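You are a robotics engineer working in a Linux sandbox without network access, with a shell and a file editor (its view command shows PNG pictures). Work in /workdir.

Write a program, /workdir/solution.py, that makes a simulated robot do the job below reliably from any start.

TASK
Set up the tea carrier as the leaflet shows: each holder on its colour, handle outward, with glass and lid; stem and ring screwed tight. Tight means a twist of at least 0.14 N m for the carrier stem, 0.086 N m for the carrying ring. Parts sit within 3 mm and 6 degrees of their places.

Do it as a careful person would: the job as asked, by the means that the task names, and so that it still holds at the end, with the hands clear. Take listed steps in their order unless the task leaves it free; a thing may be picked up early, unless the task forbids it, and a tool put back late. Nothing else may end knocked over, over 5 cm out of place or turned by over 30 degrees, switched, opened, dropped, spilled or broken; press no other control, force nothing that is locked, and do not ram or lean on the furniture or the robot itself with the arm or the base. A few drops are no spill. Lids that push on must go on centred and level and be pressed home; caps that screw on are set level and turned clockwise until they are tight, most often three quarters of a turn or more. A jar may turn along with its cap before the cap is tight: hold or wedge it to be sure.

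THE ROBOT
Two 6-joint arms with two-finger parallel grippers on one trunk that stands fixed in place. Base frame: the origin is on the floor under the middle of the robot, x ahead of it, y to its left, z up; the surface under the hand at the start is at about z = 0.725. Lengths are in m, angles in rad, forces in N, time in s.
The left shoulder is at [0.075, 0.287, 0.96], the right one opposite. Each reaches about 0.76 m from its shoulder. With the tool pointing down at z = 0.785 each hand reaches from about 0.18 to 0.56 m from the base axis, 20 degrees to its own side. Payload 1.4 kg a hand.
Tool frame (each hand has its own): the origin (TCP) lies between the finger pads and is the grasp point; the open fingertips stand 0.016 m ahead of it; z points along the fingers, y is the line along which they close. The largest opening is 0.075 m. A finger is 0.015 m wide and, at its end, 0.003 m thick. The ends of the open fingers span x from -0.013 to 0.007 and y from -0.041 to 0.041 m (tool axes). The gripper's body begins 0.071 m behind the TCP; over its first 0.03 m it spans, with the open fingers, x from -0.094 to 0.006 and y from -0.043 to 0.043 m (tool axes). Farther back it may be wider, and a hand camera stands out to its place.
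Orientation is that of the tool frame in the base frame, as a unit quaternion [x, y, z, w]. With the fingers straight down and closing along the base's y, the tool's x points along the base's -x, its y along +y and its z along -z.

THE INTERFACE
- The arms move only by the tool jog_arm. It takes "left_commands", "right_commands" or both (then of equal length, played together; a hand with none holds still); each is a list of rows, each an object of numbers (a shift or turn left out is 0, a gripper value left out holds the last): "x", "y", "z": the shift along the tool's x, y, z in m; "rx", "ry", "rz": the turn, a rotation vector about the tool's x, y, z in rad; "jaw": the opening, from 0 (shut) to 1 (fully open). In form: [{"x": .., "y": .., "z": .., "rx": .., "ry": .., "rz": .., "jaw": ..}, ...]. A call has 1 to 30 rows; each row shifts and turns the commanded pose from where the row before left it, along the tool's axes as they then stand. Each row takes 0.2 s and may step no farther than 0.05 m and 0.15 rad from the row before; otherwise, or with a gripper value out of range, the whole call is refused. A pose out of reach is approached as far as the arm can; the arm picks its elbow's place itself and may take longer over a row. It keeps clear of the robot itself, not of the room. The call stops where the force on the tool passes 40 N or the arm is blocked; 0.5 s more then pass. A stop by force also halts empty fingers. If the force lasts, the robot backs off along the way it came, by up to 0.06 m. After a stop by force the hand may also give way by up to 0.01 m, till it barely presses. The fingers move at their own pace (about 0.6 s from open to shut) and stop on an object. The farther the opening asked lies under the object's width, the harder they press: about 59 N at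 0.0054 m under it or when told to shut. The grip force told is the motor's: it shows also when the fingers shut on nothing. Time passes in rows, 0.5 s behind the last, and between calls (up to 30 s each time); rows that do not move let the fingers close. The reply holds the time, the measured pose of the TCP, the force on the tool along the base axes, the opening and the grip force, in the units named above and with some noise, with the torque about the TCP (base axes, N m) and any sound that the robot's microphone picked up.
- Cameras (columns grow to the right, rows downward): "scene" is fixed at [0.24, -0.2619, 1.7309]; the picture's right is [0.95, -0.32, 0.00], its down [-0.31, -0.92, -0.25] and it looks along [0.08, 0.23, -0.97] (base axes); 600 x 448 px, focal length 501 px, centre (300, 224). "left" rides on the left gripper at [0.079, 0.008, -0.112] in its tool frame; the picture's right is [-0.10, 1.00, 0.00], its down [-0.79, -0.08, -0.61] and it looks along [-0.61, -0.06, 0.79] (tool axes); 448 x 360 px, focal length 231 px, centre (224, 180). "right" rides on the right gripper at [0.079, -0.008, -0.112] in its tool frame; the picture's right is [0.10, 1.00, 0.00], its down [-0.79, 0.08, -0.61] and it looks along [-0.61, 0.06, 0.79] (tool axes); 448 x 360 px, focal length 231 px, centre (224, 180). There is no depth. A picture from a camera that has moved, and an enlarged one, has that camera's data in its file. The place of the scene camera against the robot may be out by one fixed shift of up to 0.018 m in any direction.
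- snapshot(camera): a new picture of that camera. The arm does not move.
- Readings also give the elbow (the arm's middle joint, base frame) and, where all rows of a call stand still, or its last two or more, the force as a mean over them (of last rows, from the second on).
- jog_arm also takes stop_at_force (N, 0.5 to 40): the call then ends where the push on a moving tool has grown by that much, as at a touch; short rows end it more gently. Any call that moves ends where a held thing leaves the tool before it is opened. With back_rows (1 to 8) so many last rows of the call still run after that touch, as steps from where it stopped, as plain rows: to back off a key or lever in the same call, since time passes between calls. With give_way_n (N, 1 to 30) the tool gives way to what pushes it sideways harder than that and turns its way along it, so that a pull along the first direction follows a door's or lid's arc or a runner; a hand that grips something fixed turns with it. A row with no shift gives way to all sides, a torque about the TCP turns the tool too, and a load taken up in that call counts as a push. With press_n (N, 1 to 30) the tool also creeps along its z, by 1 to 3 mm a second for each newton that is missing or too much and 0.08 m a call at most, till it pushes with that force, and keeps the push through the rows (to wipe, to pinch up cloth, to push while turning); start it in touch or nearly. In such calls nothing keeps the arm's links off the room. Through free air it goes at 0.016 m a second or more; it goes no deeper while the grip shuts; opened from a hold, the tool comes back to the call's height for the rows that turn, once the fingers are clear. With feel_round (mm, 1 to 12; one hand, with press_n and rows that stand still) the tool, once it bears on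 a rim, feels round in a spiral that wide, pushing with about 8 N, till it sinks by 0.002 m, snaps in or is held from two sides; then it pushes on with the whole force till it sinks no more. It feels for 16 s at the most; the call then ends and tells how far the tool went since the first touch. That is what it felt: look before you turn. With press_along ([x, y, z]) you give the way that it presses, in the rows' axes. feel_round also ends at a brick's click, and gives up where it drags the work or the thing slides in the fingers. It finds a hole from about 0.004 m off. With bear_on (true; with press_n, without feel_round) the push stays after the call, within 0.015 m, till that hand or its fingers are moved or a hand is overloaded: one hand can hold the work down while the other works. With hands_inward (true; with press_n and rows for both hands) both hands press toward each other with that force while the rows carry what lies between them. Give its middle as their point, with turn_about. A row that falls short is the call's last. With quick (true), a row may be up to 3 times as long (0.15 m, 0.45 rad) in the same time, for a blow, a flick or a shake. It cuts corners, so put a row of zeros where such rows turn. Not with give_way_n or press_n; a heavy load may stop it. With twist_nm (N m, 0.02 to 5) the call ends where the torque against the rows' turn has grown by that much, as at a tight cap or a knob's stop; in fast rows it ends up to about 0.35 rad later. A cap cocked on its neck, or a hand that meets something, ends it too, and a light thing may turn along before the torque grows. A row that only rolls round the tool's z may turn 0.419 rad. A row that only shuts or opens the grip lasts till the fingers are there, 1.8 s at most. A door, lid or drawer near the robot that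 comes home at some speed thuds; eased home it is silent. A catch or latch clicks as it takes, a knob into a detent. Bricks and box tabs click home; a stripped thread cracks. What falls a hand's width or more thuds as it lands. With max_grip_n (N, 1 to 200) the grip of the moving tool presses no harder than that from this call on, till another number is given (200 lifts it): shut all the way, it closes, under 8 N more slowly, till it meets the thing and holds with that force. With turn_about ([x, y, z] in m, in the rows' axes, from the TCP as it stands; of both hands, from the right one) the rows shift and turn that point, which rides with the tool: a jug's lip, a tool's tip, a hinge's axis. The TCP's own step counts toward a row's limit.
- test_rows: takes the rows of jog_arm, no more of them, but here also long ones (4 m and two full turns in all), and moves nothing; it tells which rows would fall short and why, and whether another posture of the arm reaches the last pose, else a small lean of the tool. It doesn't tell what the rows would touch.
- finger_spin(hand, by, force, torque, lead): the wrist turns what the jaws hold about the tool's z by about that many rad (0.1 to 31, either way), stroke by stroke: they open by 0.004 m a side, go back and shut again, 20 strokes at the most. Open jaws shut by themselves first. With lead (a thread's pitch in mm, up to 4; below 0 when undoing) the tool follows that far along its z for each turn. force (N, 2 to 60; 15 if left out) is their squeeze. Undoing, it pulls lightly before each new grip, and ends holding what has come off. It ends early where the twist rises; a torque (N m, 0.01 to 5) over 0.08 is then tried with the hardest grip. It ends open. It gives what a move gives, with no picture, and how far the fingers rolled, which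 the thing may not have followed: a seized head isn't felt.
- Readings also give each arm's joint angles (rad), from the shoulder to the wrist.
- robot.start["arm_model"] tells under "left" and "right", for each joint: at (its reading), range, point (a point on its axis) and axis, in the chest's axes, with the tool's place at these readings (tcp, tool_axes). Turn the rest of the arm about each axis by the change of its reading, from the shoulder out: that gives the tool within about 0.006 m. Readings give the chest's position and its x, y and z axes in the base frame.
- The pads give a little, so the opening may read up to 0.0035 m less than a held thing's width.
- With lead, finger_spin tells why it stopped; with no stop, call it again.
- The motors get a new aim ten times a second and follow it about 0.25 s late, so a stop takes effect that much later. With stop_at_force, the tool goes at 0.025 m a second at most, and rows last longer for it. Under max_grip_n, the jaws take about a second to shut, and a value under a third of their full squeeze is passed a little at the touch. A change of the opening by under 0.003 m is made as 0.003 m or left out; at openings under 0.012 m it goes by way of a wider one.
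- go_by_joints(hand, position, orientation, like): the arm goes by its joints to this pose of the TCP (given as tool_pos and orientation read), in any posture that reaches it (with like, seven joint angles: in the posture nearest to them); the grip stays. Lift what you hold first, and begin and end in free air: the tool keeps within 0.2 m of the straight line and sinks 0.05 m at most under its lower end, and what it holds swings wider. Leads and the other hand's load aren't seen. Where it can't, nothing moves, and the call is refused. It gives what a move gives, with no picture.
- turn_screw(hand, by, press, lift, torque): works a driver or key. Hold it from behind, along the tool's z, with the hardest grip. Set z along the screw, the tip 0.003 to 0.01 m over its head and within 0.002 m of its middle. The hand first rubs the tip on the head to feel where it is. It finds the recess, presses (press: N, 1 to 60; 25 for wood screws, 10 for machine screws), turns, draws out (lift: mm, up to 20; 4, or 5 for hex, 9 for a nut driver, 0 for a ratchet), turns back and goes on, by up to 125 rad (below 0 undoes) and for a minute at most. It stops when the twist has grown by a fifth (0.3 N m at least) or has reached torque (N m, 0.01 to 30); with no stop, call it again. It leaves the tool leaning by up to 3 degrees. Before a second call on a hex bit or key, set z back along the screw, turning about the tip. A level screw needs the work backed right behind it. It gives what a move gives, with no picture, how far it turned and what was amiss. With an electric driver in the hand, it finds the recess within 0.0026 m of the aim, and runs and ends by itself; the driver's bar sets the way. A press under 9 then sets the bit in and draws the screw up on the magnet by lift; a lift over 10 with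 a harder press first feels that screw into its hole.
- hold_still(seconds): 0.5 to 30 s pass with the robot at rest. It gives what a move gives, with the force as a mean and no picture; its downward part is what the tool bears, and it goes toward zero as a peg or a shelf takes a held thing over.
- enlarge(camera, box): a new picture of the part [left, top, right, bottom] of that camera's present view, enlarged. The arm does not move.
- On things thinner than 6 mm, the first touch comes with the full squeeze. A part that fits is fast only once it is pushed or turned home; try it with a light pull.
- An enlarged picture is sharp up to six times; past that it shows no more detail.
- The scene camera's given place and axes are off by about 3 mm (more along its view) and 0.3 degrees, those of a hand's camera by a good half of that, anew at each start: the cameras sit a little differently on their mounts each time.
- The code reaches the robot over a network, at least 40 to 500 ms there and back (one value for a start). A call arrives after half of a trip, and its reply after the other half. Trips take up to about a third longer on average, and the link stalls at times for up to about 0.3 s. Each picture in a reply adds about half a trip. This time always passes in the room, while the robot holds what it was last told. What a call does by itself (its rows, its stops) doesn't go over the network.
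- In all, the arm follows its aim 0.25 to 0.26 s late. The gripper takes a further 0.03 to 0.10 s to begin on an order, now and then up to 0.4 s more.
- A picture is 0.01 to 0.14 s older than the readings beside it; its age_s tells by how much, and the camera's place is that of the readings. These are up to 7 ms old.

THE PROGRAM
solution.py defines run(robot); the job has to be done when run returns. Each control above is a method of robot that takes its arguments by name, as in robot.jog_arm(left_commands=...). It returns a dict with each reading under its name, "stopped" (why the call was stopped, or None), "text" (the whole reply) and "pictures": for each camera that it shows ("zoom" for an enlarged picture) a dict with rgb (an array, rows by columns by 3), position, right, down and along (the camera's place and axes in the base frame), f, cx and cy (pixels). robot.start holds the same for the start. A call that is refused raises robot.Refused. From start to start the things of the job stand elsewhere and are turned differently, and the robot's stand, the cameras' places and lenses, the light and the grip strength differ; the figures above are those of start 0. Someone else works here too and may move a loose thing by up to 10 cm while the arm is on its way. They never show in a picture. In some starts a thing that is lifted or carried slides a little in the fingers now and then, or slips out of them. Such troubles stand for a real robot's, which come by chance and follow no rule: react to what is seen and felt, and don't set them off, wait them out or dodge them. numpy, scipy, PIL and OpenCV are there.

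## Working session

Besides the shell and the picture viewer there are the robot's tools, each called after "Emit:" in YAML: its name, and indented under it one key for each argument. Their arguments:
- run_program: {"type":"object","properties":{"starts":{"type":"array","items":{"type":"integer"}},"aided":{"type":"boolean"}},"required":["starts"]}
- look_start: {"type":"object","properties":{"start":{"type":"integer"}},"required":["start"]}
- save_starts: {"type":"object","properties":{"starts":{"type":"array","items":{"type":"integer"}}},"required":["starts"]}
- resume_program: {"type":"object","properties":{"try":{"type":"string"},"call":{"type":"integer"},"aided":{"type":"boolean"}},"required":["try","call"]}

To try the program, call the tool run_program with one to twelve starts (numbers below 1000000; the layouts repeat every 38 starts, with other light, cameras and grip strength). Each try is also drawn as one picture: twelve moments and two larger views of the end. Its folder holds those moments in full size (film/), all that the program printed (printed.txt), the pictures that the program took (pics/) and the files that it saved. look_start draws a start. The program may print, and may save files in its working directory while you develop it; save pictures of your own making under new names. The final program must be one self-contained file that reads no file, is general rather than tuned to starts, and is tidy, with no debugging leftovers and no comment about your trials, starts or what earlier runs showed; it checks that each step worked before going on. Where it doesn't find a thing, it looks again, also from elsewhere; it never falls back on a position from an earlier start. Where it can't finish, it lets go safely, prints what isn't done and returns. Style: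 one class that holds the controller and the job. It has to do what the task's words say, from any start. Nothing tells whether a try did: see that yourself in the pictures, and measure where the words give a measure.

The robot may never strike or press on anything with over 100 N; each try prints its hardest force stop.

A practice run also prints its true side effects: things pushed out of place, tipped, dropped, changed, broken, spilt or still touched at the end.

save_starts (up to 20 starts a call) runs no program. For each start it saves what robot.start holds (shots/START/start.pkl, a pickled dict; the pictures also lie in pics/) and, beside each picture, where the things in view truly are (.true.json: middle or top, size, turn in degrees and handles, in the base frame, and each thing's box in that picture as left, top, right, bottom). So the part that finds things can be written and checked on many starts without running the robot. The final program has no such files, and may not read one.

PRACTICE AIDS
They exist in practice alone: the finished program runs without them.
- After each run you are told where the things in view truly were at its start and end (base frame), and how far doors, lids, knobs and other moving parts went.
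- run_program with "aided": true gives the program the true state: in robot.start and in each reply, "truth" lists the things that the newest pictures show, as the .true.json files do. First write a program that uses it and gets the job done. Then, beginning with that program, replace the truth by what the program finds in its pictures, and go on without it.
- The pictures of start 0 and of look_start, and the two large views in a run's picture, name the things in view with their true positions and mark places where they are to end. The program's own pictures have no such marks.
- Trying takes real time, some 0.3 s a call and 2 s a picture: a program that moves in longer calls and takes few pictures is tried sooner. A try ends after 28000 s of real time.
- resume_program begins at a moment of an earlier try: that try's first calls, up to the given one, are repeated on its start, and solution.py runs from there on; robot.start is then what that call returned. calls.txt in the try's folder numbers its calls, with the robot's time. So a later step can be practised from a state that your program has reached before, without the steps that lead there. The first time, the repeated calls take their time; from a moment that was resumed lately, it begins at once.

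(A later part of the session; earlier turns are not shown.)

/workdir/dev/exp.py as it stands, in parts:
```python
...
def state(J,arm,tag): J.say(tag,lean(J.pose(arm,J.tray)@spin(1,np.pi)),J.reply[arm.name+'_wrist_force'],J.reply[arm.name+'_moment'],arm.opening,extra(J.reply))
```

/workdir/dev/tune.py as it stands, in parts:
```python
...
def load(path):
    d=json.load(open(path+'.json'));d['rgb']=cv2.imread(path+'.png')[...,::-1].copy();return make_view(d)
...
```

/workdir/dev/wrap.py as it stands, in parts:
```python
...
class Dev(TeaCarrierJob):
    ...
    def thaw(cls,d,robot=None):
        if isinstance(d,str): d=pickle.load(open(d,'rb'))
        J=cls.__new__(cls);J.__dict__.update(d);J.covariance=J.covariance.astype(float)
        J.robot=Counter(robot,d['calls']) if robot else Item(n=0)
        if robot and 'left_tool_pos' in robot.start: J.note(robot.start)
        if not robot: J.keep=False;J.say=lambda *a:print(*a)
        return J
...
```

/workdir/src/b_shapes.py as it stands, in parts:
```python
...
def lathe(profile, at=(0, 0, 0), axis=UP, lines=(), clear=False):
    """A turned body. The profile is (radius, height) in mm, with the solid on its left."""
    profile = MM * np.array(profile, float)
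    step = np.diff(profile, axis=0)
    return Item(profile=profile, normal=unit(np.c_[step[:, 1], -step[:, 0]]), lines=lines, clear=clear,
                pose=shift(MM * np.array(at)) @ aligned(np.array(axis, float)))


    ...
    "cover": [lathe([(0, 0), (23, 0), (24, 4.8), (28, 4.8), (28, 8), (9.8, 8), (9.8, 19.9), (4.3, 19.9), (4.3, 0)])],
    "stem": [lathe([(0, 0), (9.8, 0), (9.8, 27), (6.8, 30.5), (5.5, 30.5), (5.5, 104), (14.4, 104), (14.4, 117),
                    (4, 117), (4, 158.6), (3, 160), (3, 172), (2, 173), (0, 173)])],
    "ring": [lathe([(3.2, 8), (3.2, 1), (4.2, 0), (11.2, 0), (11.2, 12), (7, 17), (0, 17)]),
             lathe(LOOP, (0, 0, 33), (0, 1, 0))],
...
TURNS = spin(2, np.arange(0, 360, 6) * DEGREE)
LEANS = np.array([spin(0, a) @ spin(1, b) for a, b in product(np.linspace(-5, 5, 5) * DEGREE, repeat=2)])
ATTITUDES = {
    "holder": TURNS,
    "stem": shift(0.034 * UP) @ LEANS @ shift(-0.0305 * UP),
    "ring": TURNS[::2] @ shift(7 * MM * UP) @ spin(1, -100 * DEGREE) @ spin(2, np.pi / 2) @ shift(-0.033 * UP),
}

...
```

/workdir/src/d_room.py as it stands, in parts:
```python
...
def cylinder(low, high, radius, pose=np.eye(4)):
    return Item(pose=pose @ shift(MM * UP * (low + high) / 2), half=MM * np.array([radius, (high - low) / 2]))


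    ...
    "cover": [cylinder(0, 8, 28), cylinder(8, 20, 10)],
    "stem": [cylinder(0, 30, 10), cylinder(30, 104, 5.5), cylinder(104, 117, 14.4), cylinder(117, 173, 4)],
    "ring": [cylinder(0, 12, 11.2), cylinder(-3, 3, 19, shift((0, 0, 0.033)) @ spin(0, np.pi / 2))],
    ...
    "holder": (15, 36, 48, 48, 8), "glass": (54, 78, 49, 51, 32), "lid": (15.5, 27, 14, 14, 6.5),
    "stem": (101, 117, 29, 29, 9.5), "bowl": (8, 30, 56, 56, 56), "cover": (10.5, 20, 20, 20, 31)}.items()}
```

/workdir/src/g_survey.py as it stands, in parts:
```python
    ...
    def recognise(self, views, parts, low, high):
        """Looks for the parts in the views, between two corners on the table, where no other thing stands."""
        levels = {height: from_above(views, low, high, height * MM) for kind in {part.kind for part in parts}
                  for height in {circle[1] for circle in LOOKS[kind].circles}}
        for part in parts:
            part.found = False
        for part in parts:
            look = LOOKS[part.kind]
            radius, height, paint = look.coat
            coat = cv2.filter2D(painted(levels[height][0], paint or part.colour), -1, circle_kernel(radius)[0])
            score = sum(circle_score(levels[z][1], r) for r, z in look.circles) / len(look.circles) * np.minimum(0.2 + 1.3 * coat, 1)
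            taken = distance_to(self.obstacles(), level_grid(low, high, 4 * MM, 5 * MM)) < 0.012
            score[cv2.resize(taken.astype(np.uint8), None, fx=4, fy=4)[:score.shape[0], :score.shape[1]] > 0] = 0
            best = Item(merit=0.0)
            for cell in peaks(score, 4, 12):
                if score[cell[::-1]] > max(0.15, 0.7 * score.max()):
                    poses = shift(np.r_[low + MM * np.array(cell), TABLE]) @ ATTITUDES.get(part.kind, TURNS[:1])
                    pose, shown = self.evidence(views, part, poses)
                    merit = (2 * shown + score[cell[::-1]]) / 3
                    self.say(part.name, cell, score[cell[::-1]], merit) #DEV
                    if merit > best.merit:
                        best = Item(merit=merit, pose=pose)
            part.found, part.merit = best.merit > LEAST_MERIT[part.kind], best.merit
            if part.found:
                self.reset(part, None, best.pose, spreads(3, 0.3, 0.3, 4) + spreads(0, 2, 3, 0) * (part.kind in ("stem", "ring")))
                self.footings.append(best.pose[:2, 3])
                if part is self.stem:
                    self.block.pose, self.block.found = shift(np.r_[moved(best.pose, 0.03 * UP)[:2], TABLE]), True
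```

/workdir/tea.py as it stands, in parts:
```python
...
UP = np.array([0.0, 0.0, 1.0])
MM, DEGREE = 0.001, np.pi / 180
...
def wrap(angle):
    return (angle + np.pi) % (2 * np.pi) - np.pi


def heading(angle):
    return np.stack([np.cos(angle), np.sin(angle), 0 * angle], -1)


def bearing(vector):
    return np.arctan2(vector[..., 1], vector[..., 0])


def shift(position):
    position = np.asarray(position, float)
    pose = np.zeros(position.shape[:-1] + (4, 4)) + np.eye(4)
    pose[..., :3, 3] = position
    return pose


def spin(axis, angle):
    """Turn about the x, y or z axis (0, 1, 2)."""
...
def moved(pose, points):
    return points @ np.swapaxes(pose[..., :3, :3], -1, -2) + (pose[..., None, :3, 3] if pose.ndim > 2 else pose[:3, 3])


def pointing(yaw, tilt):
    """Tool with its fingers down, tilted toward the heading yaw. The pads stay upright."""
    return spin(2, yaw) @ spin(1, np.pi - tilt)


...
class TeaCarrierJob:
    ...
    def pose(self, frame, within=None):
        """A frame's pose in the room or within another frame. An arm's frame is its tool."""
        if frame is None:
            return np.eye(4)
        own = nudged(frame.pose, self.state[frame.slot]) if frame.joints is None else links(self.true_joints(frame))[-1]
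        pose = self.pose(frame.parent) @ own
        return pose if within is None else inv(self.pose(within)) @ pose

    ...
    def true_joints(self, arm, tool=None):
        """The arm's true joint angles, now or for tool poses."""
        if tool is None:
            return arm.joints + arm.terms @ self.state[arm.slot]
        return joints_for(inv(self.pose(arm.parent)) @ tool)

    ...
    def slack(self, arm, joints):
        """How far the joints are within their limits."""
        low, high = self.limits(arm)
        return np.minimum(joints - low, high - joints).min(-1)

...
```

```bash
cd /workdir; cat solution.py; cat dev/wrap.py dev/build.py dev/exp.py dev/brieflog.py dev/mv.py
```

```text
import sys
sys.path.insert(0,'/workdir/dev')
from exp import *
def run(robot):
    J=Dev.thaw('/workdir/runs/017_start0/cp_turned.pkl',robot);t0=time.time()
    try:
        arm=J.arms[1];g=J.m.grasp;goal=J.pose(J.tray)@J.seat@shift(7*MM*UP)
        def arc(a0,a1,dz=0,step=7.5,**o):
            n=int(abs(a1-a0)/step)+1;f=np.linspace(0,1,n+1)[1:];h=(inv(goal)@J.pose(arm))[2,3]-g[2,3] if dz else 0
            return J.jog(arm,J.true_joints(arm,goal@shift(np.outer(h+np.minimum(3*f,1)*dz,UP))@spin(2,np.radians(a0+f*(a1-a0)))@g),**o)
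        def torque(tag,a):
            M=[J.reply[arm.name+'_moment'][2]];x=extra(J.reply).split('right joints')[0]
            for k in range(3): J.jog(arm,[]);M.append(J.reply[arm.name+'_moment'][2])
            P=inv(goal)@J.pose(arm)@inv(g);J.say(tag,M,'lag %.1f'%(np.degrees(bearing(P[:3,0]))-a),lean(P),J.reply[arm.name+'_wrist_force'],J.reply[arm.name+'_grip_force'],x)
        arc(-90,60)
        for k in range(6):
            J.jog(arm,[],0.0,max_grip_n=6);arc(60,-90,-2*MM,step=8);torque('RUN',-90);J.jog(arm,[],.037);arc(-90,60,step=8)
        for force in (6,9,12,16,22,30,45,200):
            J.jog(arm,[],0.0,max_grip_n=force);arc(60,35,-(4 if force<30 else 20)*MM,step=4);torque('F%d'%force,35);J.rise(arm,(3 if force<30 else 18)*MM);J.jog(arm,[],.037)
            J.watch_tray(J.view_of(arm,J.stem));J.say('TRAY',np.degrees(bearing(J.pose(J.tray)[:3,0])));goal[:2,3]=J.pose(J.tray)[:2,3];arc(35,60)
        J.rise(arm,.09);J.reset(J.stem,J.tray,shift(.014*UP),spreads(2,4,3,0));sides(J,arm,J.stem,.1,3,.015)
    except Exception: J.say(traceback.format_exc());print(traceback.format_exc()[-300:])
    print(time.time()-t0,J.robot.n)
"""Development wrapper: logs, overlays, checkpoints."""
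import sys,pickle,time,os,traceback
sys.path[:0]=['/workdir']
import tea
from tea import *
np.set_printoptions(precision=2,suppress=True,linewidth=200)
class Counter:
    def __init__(s,robot,n=0): s.robot=robot;s.n=n;s.start=robot.start;s.Refused=robot.Refused
    def __getattr__(s,name):
        f=getattr(s.robot,name)
        def call(**k):
            r=f(**k);s.n+=1;return r
        return call
def overlay(J,view,things,k=2):
    im=cv2.resize(view.rgb,None,fx=k,fy=k,interpolation=cv2.INTER_CUBIC)
    for th in things:
        tr=J.trace(view,th)
        if len(tr.points):
            for u in (project(view,moved(J.pose(th),tr.points))+.5)*k-.5:
                cv2.circle(im,tuple((u*16).round().astype(int)),12,(0,255,255) if th.support else (255,0,255),-1,cv2.LINE_AA,4)
    return im
def brief(T): return '%s %s'%(np.round((T[:3,3])*1000,1),np.round(np.degrees(Rotation.from_matrix(T[:3,:3]).as_rotvec()),1))
tea.brief=brief
class Dev(TeaCarrierJob):
    depth=0;n=0;keep=True
    def say(s,*a):
        with open('log.txt','a') as f: print('%d t%.0f'%(s.robot.n,s.reply['t']),*a,file=f)
    def make_view(s,arm,picture):
        v=super().make_view(arm,picture);v.rgb=np.asarray(picture['rgb']);v.picture={k:x for k,x in picture.items()};v.call=s.robot.n
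        if s.keep:
            os.makedirs('views',exist_ok=True);pic=dict(v.picture);pic['rgb']=cv2.imencode('.png',v.rgb)[1]
            d=s.frozen();d['covariance']=d['covariance'].astype(np.float32)
            pickle.dump((d,s.arms.index(arm) if 0 else arm.name,pic),open('views/%04d.pkl'%v.call,'wb'))
        return v
    def frozen(s):
        d={k:v for k,v in s.__dict__.items() if k not in('robot','views')};d['reply']={k:v for k,v in s.reply.items() if k not in('pictures','truth','arm_model')};return d
    def match(s,view,things,*a,**k):
        if s.depth: return super().match(view,things,*a,**k)
        pre=[s.pose(t,view.arm.camera) for t in things];s.depth=1
        try: seen=super().match(view,things,*a,**k)
        finally: s.depth=0
        s.say('match',view.call,' '.join('%s:%.2f %s'%(t.kind,t.support,np.round(view.pose[:3,:3]@(s.pose(t,view.arm.camera)-p)[:3,3]*1000,1)) for t,p in zip(things,pre)))
        if s.keep:
            os.makedirs('over',exist_ok=True);im=overlay(s,view,things);cv2.imwrite('over/%04d.jpg'%view.call,im[...,::-1],[1,85])
        return seen
    def follow(s,view,things,frame,spread):
        pre=[s.pose(t,view.arm.camera) for t in things];s.depth=1;log=[];m=s.match
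        def spy(*a,**k):
            s.depth+=1;r=m(*a,**k);s.depth-=1
            if s.depth==1: log.append(round(sum(t.support*len(t.points) for t in r)))
            return r
        s.match=spy;t0=time.process_time()
        try: seen=super().follow(view,things,frame,spread)
        finally: s.depth=0;del s.match
        s.say('follow',view.call,log,'%.1fs'%(time.process_time()-t0),' '.join('%s:%.2f %s'%(t.kind,t.support,np.round(view.pose[:3,:3]@(s.pose(t,view.arm.camera)-p)[:3,3]*1000,1)) for t,p in zip(things,pre) if t.support or len(things)==1))
        if s.keep:
            view.drawn=getattr(view,'drawn',[])+list(things)
            os.makedirs('over',exist_ok=True);im=overlay(s,view,view.drawn);cv2.imwrite('over/%04d.jpg'%view.call,im[...,::-1],[1,85])
        return seen
    def checkpoint(s,name):
        d=s.frozen();d['calls']=s.robot.n;pickle.dump(d,open('cp_%s.pkl'%name,'wb'));s.say('CHECKPOINT',name)
    @classmethod
    def thaw(cls,d,robot=None):
        if isinstance(d,str): d=pickle.load(open(d,'rb'))
        J=cls.__new__(cls);J.__dict__.update(d);J.covariance=J.covariance.astype(float)
        J.robot=Counter(robot,d['calls']) if robot else Item(n=0)
        if robot and 'left_tool_pos' in robot.start: J.note(robot.start)
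        if not robot: J.keep=False;J.say=lambda *a:print(*a)
        return J
def load_view(path,cls=Dev):
    d,name,pic=pickle.load(open(path,'rb'));J=cls.thaw(d);pic['rgb']=cv2.imdecode(pic['rgb'],1)
    return J,J.make_view([a for a in J.arms if a.name==name][0],pic)
import glob
open('/workdir/tea.py','w').write(''.join(open(f).read() for f in sorted(glob.glob('/workdir/src/*.py'))))
from wrap import *
def sides(J,arm,part,z,n=3,zoomat=None):
    p=moved(J.pose(J.tray),z*UP);o=J.vantages(arm,p,(.2,.25,.3),lowest=.12);seen=[]
    for k in range(n):
        sc=o.slant-3*o.distance+(np.min([norm(o.sight-s,axis=1) for s in seen],0) if seen else 0)
        i=sc.argmax();seen.append(o.sight[i]);J.travel(arm,o.joints[i])
        v=J.view_of(arm,part,J.tray);J.watch_tray(v);J.say('SIDE',lean(J.pose(part,J.tray)),round(part.support,2))
        if zoomat is not None: J.picture(arm,project(Item(pose=J.pose(arm.camera),f=arm.lens.f,centre=arm.lens.centre),moved(J.pose(J.tray),zoomat*UP)),6)
def lean(T): return '%s lean %s'%(np.round(T[:3,3]*1e3,1),np.round(np.degrees(T[:2,2]),1))
def tell(J,arm,z,names=('stem','ring','carrier'),zoom=6):
    half=arm.lens.size/zoom/2;mid=np.clip(project(Item(pose=J.pose(arm.camera),f=arm.lens.f,centre=arm.lens.centre),moved(J.pose(J.tray),z*UP)),half,arm.lens.size-half)
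    r=J.robot.enlarge(camera=arm.name,box=np.r_[mid-half,mid+half].tolist());J.make_view(arm,r['pictures']['zoom'])
    t=r.get('truth') or [];t=t['things'] if isinstance(t,dict) else t
    J.say('TRUTH',len(t),[(x['name'],x['centre'],x.get('size'),x['yaw']) for x in t if x['name'].split()[-1] in names])
def extra(r): return ' | '.join(l for l in r['text'].split('\n') if not l.startswith(('left_','right_','chest','t:')) and len(l)<400)
def state(J,arm,tag): J.say(tag,lean(J.pose(arm,J.tray)@spin(1,np.pi)),J.reply[arm.name+'_wrist_force'],J.reply[arm.name+'_moment'],arm.opening,extra(J.reply))
import sys,glob,re
import numpy as np
for run in sorted(glob.glob('/workdir/runs/%s*'%sys.argv[1])):
    print(run[14:]);o='';n=0
    for l in open(run+'/log.txt'):
        l=re.sub(' +',' ',l.strip()).replace('[ ','[');w=l.split()
        if len(w)<3: continue
        if w[2]=='PLAN': o='%s %s %s c%.1f t%.0f%s'%(w[0],w[3],w[-4][0],float(w[-3]),float(w[-1]),'' if w[-2]=='True' else ' RELAY');n=0
        elif w[2]=='miss': n+=1;last=l
        elif w[2]=='at': o+=' at(%d)%s'%(n,np.round([float(x) for x in l.split('[')[1].split()[:3]],1));n=0
        elif w[2]=='opening': o+=' o%.1f'%(float(w[3])*1e3)
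        elif w[2]=='sink': o+=' s%s%s F%s'%('(%d)'%n if n else '',np.round([float(x) for x in l.split('[')[1].split()[:3]],1),l.split(',')[-1].strip(' ]'));n=0
        elif w[2]=='PLACED': print(re.sub(' +',' ',o+' => '+l.split(' ',4)[4]).replace('[ ','['));o=''
        elif w[2].isupper(): print(o,l[:200]);o=''
import sys,glob,os
sys.path.insert(0,'/workdir/dev')
from wrap import *
from lib import montage
run=glob.glob('/workdir/runs/%s*'%sys.argv[1])[0];cols=int(sys.argv[2]);scale=float(sys.argv[3]);ims=[];lab=[]
for a in sys.argv[4:]:
    raw=a.startswith('r');a=a.lstrip('r');lo,hi=(a.split('-')*2)[:2]
    for n in range(int(lo),int(hi)+1):
        f='%s/over/%04d.jpg'%(run,n);g='%s/views/%04d.pkl'%(run,n)
        if os.path.exists(f) and not raw: ims.append(cv2.imread(f)[...,::-1])
        elif os.path.exists(g): ims.append(cv2.resize(cv2.imdecode(pickle.load(open(g,'rb'))[2]['rgb'],1),None,fx=2,fy=2,interpolation=cv2.INTER_CUBIC))
        else: continue
        lab.append(n)
montage(ims,'/workdir/dev/m.png',cols,scale/2,lab)
```

View /workdir/start0/pics/000_scene.png

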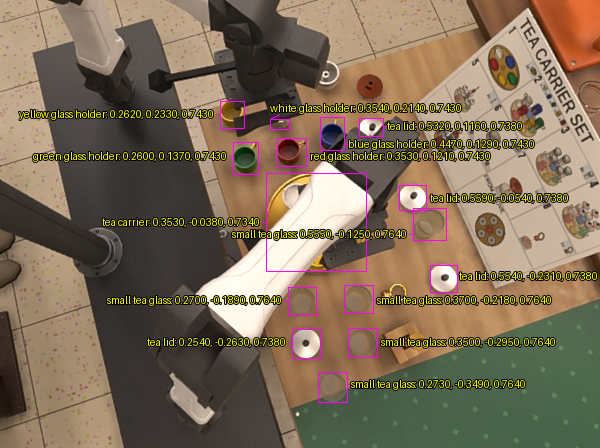

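```bash
cd /workdir && ls /tmp/scene*.pkl; cat dev/plan2.py; cat dev/det4.py; ls runs
```

```text
/tmp/scene0.pkl
/tmp/scene1.pkl
/tmp/scene11.pkl
/tmp/scene12.pkl
/tmp/scene13.pkl
/tmp/scene14.pkl
/tmp/scene19.pkl
/tmp/scene2.pkl
/tmp/scene7.pkl
/tmp/scene9.pkl
from sv import *
for f in sorted(glob.glob('/tmp/scene*.pkl')):
    J=Dev.thaw(f);T=J.pose(J.tray);o=[];t0=time.time()
    jobs=[(h,S@shift(4.3*MM*UP)) for h,S in zip(J.holders,SOCKETS)]+[(h,S@shift(6.3*MM*UP)) for h,S in zip(J.glasses,SOCKETS)]+[(h,S@shift(78.1*MM*UP)) for h,S in zip(J.lids,SOCKETS)]+[(J.stem,shift(8.2*MM*UP)),(J.bowl,shift(.1252*UP)),(J.cover,shift(.1504*UP))]
    for p,seat in jobs:
        t=''
        for k in range(3):
            m=J.plan(p,T@seat);t+='%s%.0f/%.0f'%(m.arm.name[0],np.degrees(np.arctan2(m.grasp[:2,2]@np.cross(m.grasp[:3,1],UP)[:2],-m.grasp[2,2])),m.cost)+('' if m.final else '>')
            J.reset(p,None,m.stop@m.turn,np.zeros(6))
            if m.final: break
        o.append(p.kind[0]+':'+t)
    print(f[10:-4],round(time.time()-t0),' '.join(o))
from sv import *
import io,contextlib
low,high=np.array([.1,-.6]),np.array([.86,.5])
def fresh(s):
    K,V=survey(s);start=pickle.load(open('/workdir/shots/%d/start.pkl'%s,'rb'))
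    J=Dev(Item(start=start,n=0));J.keep=False;J.reset(J.tray,None,K.pose(K.tray),np.zeros(6));J.tray.found=True
    for v in V: v.arm=J.arms[0]
    return J,V
if __name__=='__main__':
  ims=[]
  for s in sorted(RUNS):
    J,V=fresh(s);T=truth(s,J);t0=time.time();log=[];J.say=lambda *a:log.append(a)
    tone=from_above(V,low,high,0)[0];f=leaflet_foot(tone,low,J.pose(J.tray)[:3,3]);J.reset(J.leaflet,None,f,np.zeros(6));J.leaflet.found=True
    parts=[t for t in J.things if t.kind in LOOKS];J.recognise(V,parts,low,high);o=[]
    im=np.ascontiguousarray((tone**2*255).astype(np.uint8));px=lambda p:tuple(((p[:2]-low)/MM).astype(int).tolist())
    cv2.line(im,px(moved(f,np.array([0,.21,0]))),px(moved(f,np.array([0,-.21,0]))),(255,0,255),3)
    for p in parts:
        P=J.pose(p);d=[norm(t[2][:2,3]-P[:2,3]) for t in T];i=np.argmin(d)
        others=[a[3] for a in log if a[0]==p.name and not any(norm(low+np.array(a[1])*MM-moved(J.pose(q),UP*{'stem':.0305,'ring':.033}.get(q.kind,0))[:2])<.004 for q in parts if q.found and q.name==p.name)]
        o.append('%s%.2f/%.2f%s'%(p.name[:3],p.merit,max(others+[0]),'' if d[i]<.007 and T[i][0]==p.kind else '?')+('(%.0f)'%np.degrees(wrap(bearing(P[:3,0])-bearing(T[i][2][:3,0]))) if p.colour else ''))
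        if p.kind in('lid','glass','bowl'): o.pop()
        if p.found:
            for u in moved(P,surface_points(SOLIDS[p.kind])): cv2.circle(im,px(u),2,{'glass':(0,255,255),'lid':(255,0,0)}.get(p.kind,(0,0,255)),-1)
    print([(a[1],round(float(a[2]),2),round(a[3],2)) for a in log if a[0]=='stem'])
    print(s,round(time.time()-t0),' '.join(o));ims.append(im[::-1][100:-50])
  montage(ims,'/workdir/dev/m.png',5,.45,sorted(RUNS))
002_start1
003_start2
004_start2
005_start9
006_start10
007_start9
008_start10
009_start10
010_start0
011_start1
011_start11
011_start12
011_start13
011_start14
011_start19
011_start2
011_start7
011_start9
012_start0
013_start0
014_start0
015_start0
016_start0
017_start0
018_start0
019_start0
020_start0
```

```bash
cd /workdir/dev && cat > t6.py <<'E'
from sv import *
for f in sorted(glob.glob('/tmp/scene*.pkl')):
    J=Dev.thaw(f);o=[]
    for t in (J.tray,J.stem,J.ring,J.bowl,J.cover):
        P=J.pose(t);p=P[:3,3];d=[norm((p-np.array(s))[:2]) for s in SHOULDERS.values()];k=np.argmin(d)
        o.append('%s(%.2f,%.2f) %s%.2f'%(t.kind[:4],p[0],p[1],'LR'[k],d[k])+(' ax%.0f'%np.degrees(wrap(bearing(P[:3,2])-bearing(p-list(SHOULDERS.values())[k]))) if t is J.ring else ''))
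    print(f[10:-4],' '.join(o))
E
python t6.py
cat > t7.py <<'E'
from sv import *
# yaw windows by tray distance and tilt, for a grasp point at a height
J=Dev.thaw('/tmp/scene0.pkl');arm=J.arms[1];J.state[:]=0
Y=np.radians(np.arange(-180,180,5))
for z,name in ((.127,'collar'),(.209,'loop')):
  print(name)
  for d in (.30,.34,.38,.42,.46,.49,.52,.55):
    o=[]
    for t in np.arange(-10,81,10):
        p=np.array(SHOULDERS['right'])+d*heading(.7);p[2]=TABLE+z
        j=J.true_joints(arm,shift(p)@pointing(Y+.7,np.radians(t)+0*Y)@shift((0,0,-.008)));ok=J.slack(arm,j)>0.01
        # longest run
        best=(0,0);n=0
        for i,k in enumerate(ok):
            n=n+1 if k else 0
            if n>best[0]: best=(n,i)
        o.append('%d:%d'%(t,5*max(best[0]-1,0)))
    print(' ',d,' '.join(o))
E
python t7.py
```

```text
0 tray(0.35,-0.04) R0.39 stem(0.43,-0.32) R0.37 ring(0.42,-0.23) R0.37 ax-11 bowl(0.47,0.27) L0.41 cove(0.56,0.22) L0.50
1 tray(0.46,-0.01) R0.49 stem(0.59,-0.28) R0.53 ring(0.72,-0.28) R0.66 ax94 bowl(0.54,0.27) L0.48 cove(0.66,0.28) L0.60
11 tray(0.43,-0.01) R0.47 stem(0.54,-0.29) R0.48 ring(0.63,-0.24) R0.58 ax-114 bowl(0.57,0.26) L0.51 cove(0.72,0.25) L0.66
12 tray(0.29,0.02) L0.37 stem(0.42,-0.26) R0.36 ring(0.49,-0.31) R0.43 ax61 bowl(0.65,0.27) L0.59 cove(0.55,0.27) L0.49
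13 tray(0.37,-0.05) R0.40 stem(0.47,-0.33) R0.41 ring(0.55,-0.34) R0.49 ax5 bowl(0.47,0.24) L0.42 cove(0.58,0.23) L0.52
14 tray(0.37,-0.11) R0.36 stem(0.49,-0.36) R0.43 ring(0.56,-0.36) R0.50 ax-17 bowl(0.49,0.16) L0.45 cove(0.65,0.16) L0.61
19 tray(0.47,0.00) L0.51 stem(0.57,-0.24) R0.51 ring(0.66,-0.21) R0.60 ax111 bowl(0.56,0.28) L0.50 cove(0.64,0.28) L0.58
2 tray(0.39,-0.14) R0.36 stem(0.49,-0.37) R0.44 ring(0.41,-0.42) R0.37 ax164 bowl(0.54,0.12) L0.51 cove(0.67,0.15) L0.63
7 tray(0.31,-0.08) R0.33 stem(0.44,-0.35) R0.38 ring(0.64,-0.37) R0.58 ax-125 bowl(0.46,0.17) L0.43 cove(0.58,0.16) L0.54
9 tray(0.44,0.04) L0.46 stem(0.50,-0.22) R0.45 ring(0.58,-0.24) R0.52 ax42 bowl(0.58,0.34) L0.52 cove(0.73,0.33) L0.67
collar
  0.3 -10:250 0:240 10:230 20:220 30:200 40:190 50:170 60:150 70:35 80:25
  0.34 -10:250 0:240 10:230 20:220 30:200 40:190 50:170 60:160 70:140 80:30
  0.38 -10:250 0:240 10:230 20:220 30:210 40:190 50:180 60:160 70:150 80:40
  0.42 -10:95 0:240 10:230 20:220 30:210 40:190 50:180 60:170 70:150 80:60
  0.46 -10:60 0:240 10:230 20:220 30:210 40:190 50:180 60:170 70:160 80:140
  0.49 -10:40 0:55 10:230 20:200 30:180 40:180 50:170 60:160 70:150 80:150
  0.52 -10:20 0:10 10:0 20:160 30:160 40:160 50:160 60:150 70:150 80:140
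  0.55 -10:0 0:0 10:0 20:70 30:120 40:140 50:140 60:140 70:140 80:140
loop
  0.3 -10:250 0:240 10:230 20:220 30:200 40:190 50:170 60:150 70:130 80:35
  0.34 -10:120 0:240 10:230 20:220 30:200 40:190 50:170 60:160 70:140 80:130
  0.38 -10:70 0:240 10:230 20:220 30:200 40:180 50:170 60:160 70:150 80:130
  0.42 -10:45 0:90 10:230 20:200 30:180 40:170 50:170 60:160 70:150 80:140
  0.46 -10:25 0:25 10:160 20:170 30:170 40:160 50:160 60:150 70:150 80:140
  0.49 -10:10 0:0 10:0 20:130 30:150 40:150 50:150 60:150 70:150 80:140
  0.52 -10:0 0:0 10:0 20:60 30:120 40:140 50:140 60:140 70:140 80:140
  0.55 -10:0 0:0 10:0 20:0 30:80 40:110 50:130 60:130 70:140 80:140
```

```bash
cd /workdir && python dev/brieflog.py 016 | cut -c1-220; grep -v -E "follow|match" runs/020_start0/log.txt | cut -c1-200 | head -30; grep -v -E "follow|match" runs/017_start0/log.txt | cut -c1-220 | head -50
```

```text
016_start0
89 red l c3.1 t0 at(2)[-1.5 1. -0.8] o46.5 s(7)[-0. 0.2 -0.8] F3.6 => holder 0.57 [0. -0. -0.1] [0.2 -0.2 -0.3]
116 yellow l c2.7 t0 at(2)[-0.7 0.2 0.2] o47.1 s(5)[-0.2 -0.8 -0.5] F1.8 => holder 0.64 [0.2 0.4 -0.2] [-0.1 -0.4 0.4]
139 green r c2.4 t0 at(1)[0.4 -0.7 0. ] o46.7 s(3)[0.3 0.6 -0.9] F2.5 => holder 0.5 [-0.3 0.6 -0.2] [0. -0. 0.6]
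162 blue l c2.6 t0 at(2)[-2.4 0.5 -1.7] o47.1 s(5)[-0.2 0.2 -0.9] F3.3 => holder 0.59 [0.5 0.6 -0.1] [-0.1 0.1 0.3]
186 white l c2.5 t0 at(2)[-0.5 -1.1 -0.5] o47.1 s(6)[-0.1 -0.2 -1. ] F2.7 => holder 0.62 [0.4 -0.4 -0. ] [0.1 0.1 0.2]
 210 t394 CHECKPOINT holders
210 glass r c0.0 t0 at(1)[-0.6 1.7 -2.1] o48.3 s(2)[-0.5 0.6 24.9] F-0.7 s[-0.9 0.8 0.6] F4.6 => 0.44 [-0.1 0.1 1.6] [0.4 -0.3 -0.1]
231 glass r c0.1 t0 at(2)[0.4 0.6 -0.5] o47.5 s(2)[0.3 0.3 26.4] F0.2 s[-0. 1.1 1.1] F4.9 => 0.47 [0.8 0.3 2.1] [0.3 -0.5 0.1]
252 glass r c0.1 t0 at(2)[0. 0.6 0.2] o47.9 s(3)[0.2 0.5 25.7] F-0.9 s[0.6 0.7 1.9] F5.6 => 0.38 [1. 0.6 2.4] [0.2 -0.4 -0.3]
274 glass r c0.2 t15 at(2)[1.3 1.2 1.5] o48.1 s(3)[-1.3 -0.3 26. ] F-0.1 s[1.2 0.3 1.6] F2.7 => 0.36 [-0.3 0.1 2. ] [-0.3 0.7 -0.2]
296 glass r c0.1 t0 at(2)[-1.1 -0.8 1.1] o49.0 s(4)[0.1 0.7 27.5] F0.3 s[-0.6 1. 1.6] F4.6 => 0.39 [0.1 1.5 2.1] [0.4 -0.5 -0.2]
 319 t589 CHECKPOINT glasses
319 lid r c2.4 t5 at(1)[-0.2 -0.2 1. ] o12.7 s(4)[-0.4 -0.4 1.5] F6.8 => 0.7 [-0.9 0.4 1.8] [0.1 0.1 -0.2]
340 lid r c2.8 t20 at(3)[-1.4 -0.9 -1.8] o12.9 s(5)[2.1 1.9 1.6] F5.1 => 0.7 [1.5 1.4 1.9] [0.1 -0. 0.2]
364 lid l c2.9 t20 at(2)[1.1 0. 0.8] o12.5 s(7)[0.8 -1. 1.6] F2.7 => 0.72 [1. -1. 2.] [-0. 0.1 0.1]
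391 lid l c2.3 t5 at(2)[0.7 0.2 1.1] o12.7 s(3)[0.4 -0.2 1.5] F4.4 => 0.77 [0. 0.3 1.6] [0.1 0.2 0.4]
412 lid r c2.4 t5 at(1)[0.5 0.3 -0.1] o12.7 s(6)[-0.3 0. 1.6] F4.7 => 0.73 [0.1 0.1 1.9] [-0.1 0. -0.1]
 436 t819 CHECKPOINT lids
521 t974 RUN [0.02, -0.01, 0.01, 0.03] lag 0.9 [-0.7  1.7 -1.3] lean [ 0.3 -0.1] [0.8, 0.1, -0.2] 6.9 
528 t988 RUN [0.04, 0.02, 0.01, 0.06] lag 0.9 [-0.5 -0.2 -2.4] lean [0.4 0.4] [1.2, 1.2, -0.2] 5.7 
535 t1003 RUN [0.07, 0.05, 0.02, 0.06] lag 1.1 [-0.7  0.5 -1.3] lean [0.4 0.3] [-0.2, 1.0, 0.5] 5.5 
542 t1017 RUN [0.05, -0.03, 0.03, 0.0] lag 1.0 [-0.6 -0.4 -2.5] lean [0.4 0.4] [0.5, -0.2, 0.2] 5.1 
549 t1032 RUN [0.08, 0.05, 0.06, 0.08] lag 1.4 [-0.6 -2.1 -0.9] lean [0.5 0.3] [0.5, -0.3, 0.1] 7.5 
556 t1046 RUN [0.06, 0.05, 0.04, 0.02] lag 1.1 [-0.3  0.1 -1.3] lean [0.3 0.2] [0.4, 0.3, 0.0] 5.8 
563 t1058 F6 [0.01, 0.03, 0.05, 0.04] lag 1.1 [ 0.7 -1.  -2.1] lean [-0.2  0.4] [-1.5, -0.6, -0.2] 5.6 
566 t1060 TRAY -177.06378271345199
572 t1070 F9 [0.11, 0.11, 0.09, 0.13] lag 1.4 [-0.4 -0.9 -0.6] lean [0.2 0.3] [-0.4, 0.2, 1.4] 11.8 
575 t1072 TRAY -177.06304169628515
581 t1082 F12 [0.12, 0.02, 0.01, 0.06] lag 1.2 [ 1.5  0.6 -2.6] lean [-0.3  0.1] [-0.4, -0.5, 0.0] 10.5 
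584 t1084 TRAY -177.059040004581
590 t1094 F16 [0.15, 0.07, 0.03, 0.06] lag 1.4 [-0.5 -0.8  0.1] lean [0.1 0.3] [-0.2, 0.1, 0.6] 11.7 
593 t1096 TRAY -177.05691857365787
599 t1108 F22 [0.14, 0.01, 0.09, 0.06] lag 0.9 [ 0.8  0.6 -2. ] lean [-0. -0.] [-0.3, -1.2, 0.9] 18.2 
602 t1110 TRAY -177.05782277049542
608 t1119 F30 [0.26, 0.16, 0.15, 0.17] lag 1.8 [-0.2 -2.7 -3.7] lean [-0.2  1.1] [-1.3, 0.4, 6.3] 27.4 
611 t1122 TRAY -177.0593890378408
617 t1131 F45 [0.3, 0.33, 0.33, 0.3] lag 3.0 [ 0.1 -2.8 -5.7] lean [-0.1  1.3] [-2.1, 0.3, 6.9] 40.0 
620 t1134 TRAY -177.06028684305952
626 t1142 F200 [0.53, 0.5, 0.48, 0.49] lag 4.8 [-2.7 -4.6 -3.2] lean [0.5 1.7] [-1.3, 0.4, 7.1] 59.0 
629 t1145 TRAY -177.0603485888173
635 t1160 SIDE [-0.3 -0.  15.2] lean [-1.4  0.9] 0.57
639 t1170 SIDE [ 0.2 -0.2 16.3] lean [-0.1  0.1] 0.52
642 t1176 SIDE [ 0.1 -0.1 16.3] lean [-0.  -0.1] 0.54
436 t819 PLAN stem right 0.04332998480809183 True 0.0
440 t830   miss [ 0.64  2.12 -1.94  0.27  0.05  0.14]
441 t832   miss [-1.26 -0.08 -0.36 -0.02 -0.18  0.05]
443 t834   at [-0.45  0.   -0.36  0.05 -0.15 -0.08]
444 t836   opening 0.0274 23.9
449 t847   miss [ 0.16  2.84  0.61 -0.05 -0.24 -0.35]
451 t850   miss [-0.64  0.14 -0.52  0.03  0.33  0.02]
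452 t853   miss [-0.27 -0.16 -0.72  0.   -0.26 -0.02]
452 t853 CHECKPOINT hover
453 t854   sink 0.003 [ 0.79  2.56  7.6   0.2   0.   -0.03] [0.5, 2.1, 3.5]
454 t854 STEM [-0.3 -0.9 16.2] [   0.8    0.9 -100. ] tray [345.3 -35.7 724.8] [  -0.2    0.  -177. ]
456 t857   sink -0.002 [ 2.64  3.61  7.2   0.61 -1.09 -0.12] [-0.4, 1.0, 7.8]
457 t857 STEM [-0.3 -1.3 16.1] [  0.8   0.7 -99.8] tray [345.3 -35.7 724.8] [  -0.2    0.  -177. ]
459 t859 ARC -30 stopped in row 2 (right hand): the torque grew by the amount asked; the commanded pose is now the measured one [9.6 0.2 5.1] [-0.1 -3.8 -1.7] [1.9, 1.2, 3.8] [0.05, 0.17, -0.02] 0.0274 []
460 t862 ARC -60 None [ 0.7 -2.4  4.2] [ -0.3  -0.3 -59.2] [0.5, 0.1, 1.2] [-0.04, 0.02, 0.04] 0.0274 []
461 t864 ARC -90 None [-0.2 -1.3  4.1] [ -0.5  -0.3 -90. ] [-0.2, -0.9, 0.1] [-0.05, 0.0, 0.03] 0.0274 []
462 t864 STEM [ 6.2 -1.  16.9] [ -6.9   0.3 170.2] tray [345.3 -35.6 724.8] [  -0.2    0.1 -177. ]
466 t867 STEM [ 6.  -0.4 17.6] [ -6.3   0.1 170.1] tray [345.3 -35.6 724.8] [  -0.2    0.1 -177.1]
467 t867 CHECKPOINT first
468 t872 ARC 0 None [0.1 1.3 6.1] [ 0.4  0.  -0.6] [-0.9, 1.3, 0.0] [-0.01, -0.03, 0.0] 0.0372 []
470 t877 ARC -90 None [-0.4 -1.7  5.6] [ -0.4  -0.3 -89.4] [1.4, -0.1, -0.2] [-0.02, -0.02, 0.04] 0.0276 []
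473 t882 ARC 0 None [0.3 3.7 7. ] [ 0.7 -0.1 -0.9] [-0.4, -1.3, 0.1] [0.0, 0.03, 0.0] 0.0365 []
475 t887 ARC -90 None [-0.5 -0.9  6.8] [ -0.   -0.1 -89.6] [-1.3, -0.8, 0.6] [-0.12, 0.04, 0.06] 0.0276 []
478 t889 STEM [ 6.1 -0.5 17.3] [ -6.2   0.1 170.1] tray [345.3 -35.6 724.8] [  -0.2    0.1 -177.1]
480 t894 ARC 0 None [0.1 1.5 7.1] [ 0.6  0.1 -0.7] [1.9, 1.3, -0.5] [0.01, -0.02, -0.04] 0.0365 []
482 t899 ARC -90 None [-0.7 -0.6  6.7] [ -0.4  -0.3 -89.2] [0.2, -0.1, -0.4] [0.0, 0.0, 0.02] 0.0276 []
485 t905 ARC 0 None [-1.5  1.7  6.6] [ 0.5 -0.  -0.9] [0.3, 0.4, -1.0] [-0.01, 0.03, 0.0] 0.0376 []
487 t910 ARC -90 None [-0.4  2.   6.1] [  0.    0.3 -89.2] [-1.3, -1.5, 0.6] [-0.03, 0.02, 0.03] 0.0277 []
490 t912 STEM [ 6.  -0.5 17. ] [ -6.2   0.  170.1] tray [345.3 -35.5 724.8] [  -0.2    0.1 -177.1]
492 t917 ARC 0 None [-0.  -1.4  6.1] [ 0.1 -0.1 -1. ] [-2.1, -0.7, -0.8] [0.0, -0.02, 0.02] 0.0367 []
494 t922 ARC -90 None [-0.6 -2.1  6.6] [ -0.3  -0.2 -89.4] [1.4, 0.3, 1.0] [-0.03, 0.03, 0.03] 0.0276 []
497 t928 ARC 0 None [0.3 0.1 7.2] [ 0.3 -0.  -1.1] [1.3, 0.3, 0.4] [0.0, 0.02, -0.06] 0.0367 []
499 t933 ARC -90 None [-0.5 -0.2  6.9] [ -0.4   0.2 -89.4] [1.4, 1.0, 0.9] [-0.06, 0.05, 0.04] 0.0277 []
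502 t936 STEM [ 6.  -0.5 16.8] [ -6.1   0.  170.1] tray [345.3 -35.5 724.8] [  -0.2    0.1 -177.1]
504 t940 ARC 0 None [ 0.4 -0.7  7.3] [-0.  -0.3 -1. ] [-1.2, -2.3, -0.5] [0.01, 0.0, -0.04] 0.0369 []
506 t946 ARC -90 None [-0.2 -1.   7.5] [ -0.4  -0.3 -88.9] [0.8, 0.5, 1.0] [-0.01, -0.02, 0.0] 0.0277 []
509 t952 ARC 0 None [-0.3 -0.7  7.9] [ 0.1 -0.1 -1.2] [-0.5, 0.3, -0.1] [0.02, -0.01, 0.0] 0.0367 []
511 t957 ARC -90 None [-0.7  0.1  7.9] [ -0.1   0.3 -89. ] [-0.3, 0.3, 1.4] [-0.01, 0.0, -0.01] 0.0277 []
514 t958 STEM [ 5.4 -0.5 15.4] [ -5.5  -0.1 170.1] tray [345.3 -35.5 724.8] [  -0.2    0.1 -177.1]
515 t958 CHECKPOINT turned
```

```bash
cd /workdir/dev && cat > t7.py <<'E'
from sv import *
J=Dev.thaw('/tmp/scene0.pkl');arm=J.arms[1];J.state[:]=0
D=np.arange(.2,.8,.005)
for off in (0,15,30,45,60,75,90,105,120):
    o=[]
    for t in (-35,-25,-15,0,15,30,45,50,55):
        p=np.array(SHOULDERS['right'])+np.outer(D,heading(.2));p[:,2]=TABLE+.01
        ok=np.ones(len(D),bool)
        for h in (0,.045):
            j=J.true_joints(arm,shift(p+h*UP)@pointing(np.radians(off)+.2,np.radians(t))@shift((0,0,-.012)));ok&=J.slack(arm,j)>0.0
        o.append('%d:%s'%(t,'%.2f-%.3f'%(D[ok].min(),D[ok].max()) if ok.any() else '-'))
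    print(off,' '.join(o))
import json
for s in range(20):
    T={}
    for f in glob.glob('/workdir/shots/%d/pics/*.true.json'%s):
        t=json.load(open(f));t=t['things'] if isinstance(t,dict) else t
        for x in t: T[x['name'],round(x['centre'][0],2),round(x['centre'][1],2)]=x
    d=sorted((min(norm(np.array(x['centre'][:2])-S[:2]) for S in SHOULDERS.values()),k[0]) for k,x in T.items())
    print(s,len(T),[(round(float(a),3),b) for a,b in d[-3:]])
E
python t7.py
```

```text
0 -35:0.20-0.305 -25:0.20-0.360 -15:0.20-0.415 0:0.20-0.485 15:0.20-0.550 30:0.21-0.615 45:0.26-0.680 50:0.28-0.695 55:0.31-0.710
15 -35:0.20-0.310 -25:0.20-0.365 -15:0.20-0.415 0:0.20-0.485 15:0.20-0.550 30:0.20-0.615 45:0.26-0.675 50:0.27-0.690 55:0.29-0.705
30 -35:0.20-0.325 -25:0.20-0.380 -15:0.20-0.430 0:0.20-0.490 15:0.20-0.545 30:0.20-0.605 45:0.23-0.660 50:0.25-0.675 55:0.26-0.690
45 -35:0.20-0.355 -25:0.20-0.400 -15:0.20-0.445 0:0.20-0.495 15:0.20-0.545 30:0.20-0.590 45:0.20-0.635 50:0.20-0.645 55:0.20-0.660
60 -35:0.20-0.395 -25:0.20-0.435 -15:0.20-0.465 0:0.20-0.505 15:0.20-0.540 30:0.20-0.570 45:0.20-0.595 50:0.20-0.605 55:0.20-0.615
75 -35:0.20-0.445 -25:0.20-0.470 -15:0.20-0.490 0:0.20-0.515 15:0.20-0.530 30:0.20-0.545 45:0.20-0.555 50:0.20-0.555 55:0.23-0.555
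90 -35:0.20-0.500 -25:0.20-0.510 -15:0.20-0.520 0:0.20-0.525 15:0.20-0.525 30:0.20-0.520 45:0.28-0.505 50:0.35-0.495 55:0.44-0.480
105 -35:0.20-0.550 -25:0.20-0.550 -15:0.20-0.545 0:0.20-0.535 15:0.20-0.520 30:0.35-0.490 45:- 50:- 55:-
120 -35:0.20-0.600 -25:0.20-0.590 -15:0.20-0.575 0:0.20-0.545 15:- 30:- 45:- 50:- 55:-
0 16 [(0.525, 'small tea glass'), (0.556, 'tea lid'), (0.56, 'tea lid')]
1 16 [(0.63, 'tea lid'), (0.636, 'tea lid'), (0.642, 'tea lid')]
2 16 [(0.554, 'tea lid'), (0.626, 'tea lid'), (0.669, 'small tea glass')]
3 16 [(0.609, 'tea lid'), (0.621, 'tea lid'), (0.626, 'tea lid')]
4 16 [(0.551, 'tea lid'), (0.575, 'tea lid'), (0.61, 'tea lid')]
5 16 [(0.583, 'tea lid'), (0.61, 'small tea glass'), (0.635, 'tea lid')]
6 16 [(0.551, 'tea lid'), (0.563, 'tea lid'), (0.59, 'tea lid')]
7 16 [(0.515, 'tea lid'), (0.521, 'tea lid'), (0.532, 'tea lid')]
8 16 [(0.539, 'tea lid'), (0.565, 'tea lid'), (0.571, 'small tea glass')]
9 16 [(0.622, 'tea lid'), (0.638, 'tea lid'), (0.692, 'tea lid')]
10 16 [(0.562, 'tea lid'), (0.574, 'tea lid'), (0.686, 'tea lid')]
11 16 [(0.609, 'small tea glass'), (0.647, 'tea lid'), (0.693, 'tea lid')]
12 16 [(0.474, 'tea lid'), (0.483, 'tea lid'), (0.579, 'carrier sugar bowl')]
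13 16 [(0.606, 'tea lid'), (0.674, 'tea lid'), (0.686, 'small tea glass')]
14 16 [(0.58, 'tea lid'), (0.608, 'tea lid'), (0.632, 'small tea glass')]
15 16 [(0.508, 'tea lid'), (0.563, 'tea lid'), (0.623, 'tea lid')]
16 16 [(0.524, 'tea lid'), (0.527, 'tea lid'), (0.556, 'tea lid')]
17 16 [(0.557, 'tea lid'), (0.594, 'tea lid'), (0.598, 'tea lid')]
18 16 [(0.573, 'tea lid'), (0.608, 'tea lid'), (0.62, 'tea lid')]
19 16 [(0.625, 'tea lid'), (0.67, 'tea lid'), (0.732, 'tea lid')]
```

```bash
cd /workdir && python - <<'E'
import re
p='src/b_shapes.py';s=open(p).read()
old=s[s.index('    "stem": [lathe('):s.index('    "ring": [lathe(')]
s=s.replace(old,'''    "stem": [lathe([(0, 0), (9.8, 0), (9.8, 11.4), (9.8, 35), (6.8, 38.5), (5.5, 38.5), (5.5, 112), (14.4, 112),
                    (14.4, 125), (4, 125), (4, 166.6), (3, 168), (3, 180), (2, 181), (0, 181)])],
    "block": [lathe([(11.5, 0), (28, 0), (28, 36), (11.5, 36), (11.5, 0)])],
''')
s=s.replace('''"stem": shift(0.034 * UP) @ LEANS @ shift(-0.0305 * UP),''','''"stem": shift(0.035 * UP) @ LEANS @ shift(-0.035 * UP),''')
s=s.replace('''    "ring": TURNS[::2] @ shift(7 * MM * UP) @ spin(1, -100 * DEGREE) @ spin(2, np.pi / 2) @ shift(-0.033 * UP),
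''','''    "ring": TURNS[::2] @ shift((-0.0263, 0, 0)) @ LYING,
''')
s=s.replace('''ATTITUDES = {''','''LYING = shift(12.2 * MM * UP) @ spin(1, 102.6 * DEGREE) @ spin(2, np.pi / 2) @ shift(-6 * MM * UP)
ATTITUDES = {''')
open(p,'w').write(s)
p='src/d_room.py';s=open(p).read()
s=s.replace('''"stem": [cylinder(0, 30, 10), cylinder(30, 104, 5.5), cylinder(104, 117, 14.4), cylinder(117, 173, 4)],''','''"stem": [cylinder(0, 38, 10), cylinder(38, 112, 5.5), cylinder(112, 125, 14.4), cylinder(125, 181, 4)],''')
s=s.replace('''"stem": (101, 117, 29, 29, 9.5)''','''"stem": (109, 125, 29, 29, 9.5)''')
open(p,'w').write(s)
p='src/g_survey.py';s=open(p).read()
s=s.replace("moved(best.pose, 0.03 * UP)","moved(best.pose, 0.035 * UP)")
open(p,'w').write(s)
E
python dev/build.py; sed -n 1,60p dev/sv.py; python dev/mv.py 020 3 1 r632-643; ls runs/020_start0/views | tail -12
```

```text
import sys,glob,json
sys.path.insert(0,'/workdir/dev')
from wrap import *
from lib import montage
RUNS={int(r.split('start')[1]):r for r in glob.glob('/workdir/runs/01[01]_*')}
def survey(s):
    J=Dev.thaw(RUNS[s]+'/cp_survey.pkl');T=J.pose(J.tray);V=[]
    for c in J.survey_calls:
        K,v=load_view(RUNS[s]+'/views/%04d.pkl'%c);v.pose=T@inv(K.pose(K.tray))@v.pose;V.append(v)
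    return J,V
def truth(s,J):
    T={}
    for c in ('scene','left','right'):
        for t in json.load(open(f'/workdir/shots/{s}/pics/000_{c}.true.json'))['things']: T[(t['name'],tuple(t['centre']))]=t
    tr=[t for t in T.values() if t['name']=='tea carrier'][0]
    G=J.pose(J.tray)@inv(shift(tr['centre'][:2]+[TABLE])@spin(2,np.radians(tr['yaw']-90)));out=[]
    for t in T.values():
        k=t['name'].split()[-1]
        if k=='carrier': continue
        out.append((k,t['name'].split()[0],G@shift(t['centre'][:2]+[TABLE])@spin(2,np.radians(t['yaw']))@shift((-.0087*(k=='holder'),0,0))))
    return out
def mosaic(V,h,cell=.0015):
    g=level_grid((.1,-.6),(.9,.5),cell,h);S=0;W=1e-6
    for v in V:
        px=project(v,g);w=sample(v.free,px)[...,None].astype(np.float32);S=S+w*sample(v.tone,px);W=W+w
    return ((S/W)**2*255).clip(0,255),W[...,0]
if __name__=='__main__':
    ims=[]
    for s in sorted(RUNS):
        J,V=survey(s)
        print(s,[ (J.state[a.parent.slot]*[1e3,1e3,1e3,57,57,57]).round(1) for a in J.arms],[np.degrees(J.state[a.slot][:6]).round(1) for a in J.arms])
        ims.append(mosaic(V,0.005)[0][::-1])
    montage(ims,'/workdir/dev/m.png',5,.7,sorted(RUNS))
0584.pkl
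0593.pkl
0602.pkl
0611.pkl
0620.pkl
0629.pkl
0635.pkl
0636.pkl
0639.pkl
0640.pkl
0642.pkl
0643.pkl
```

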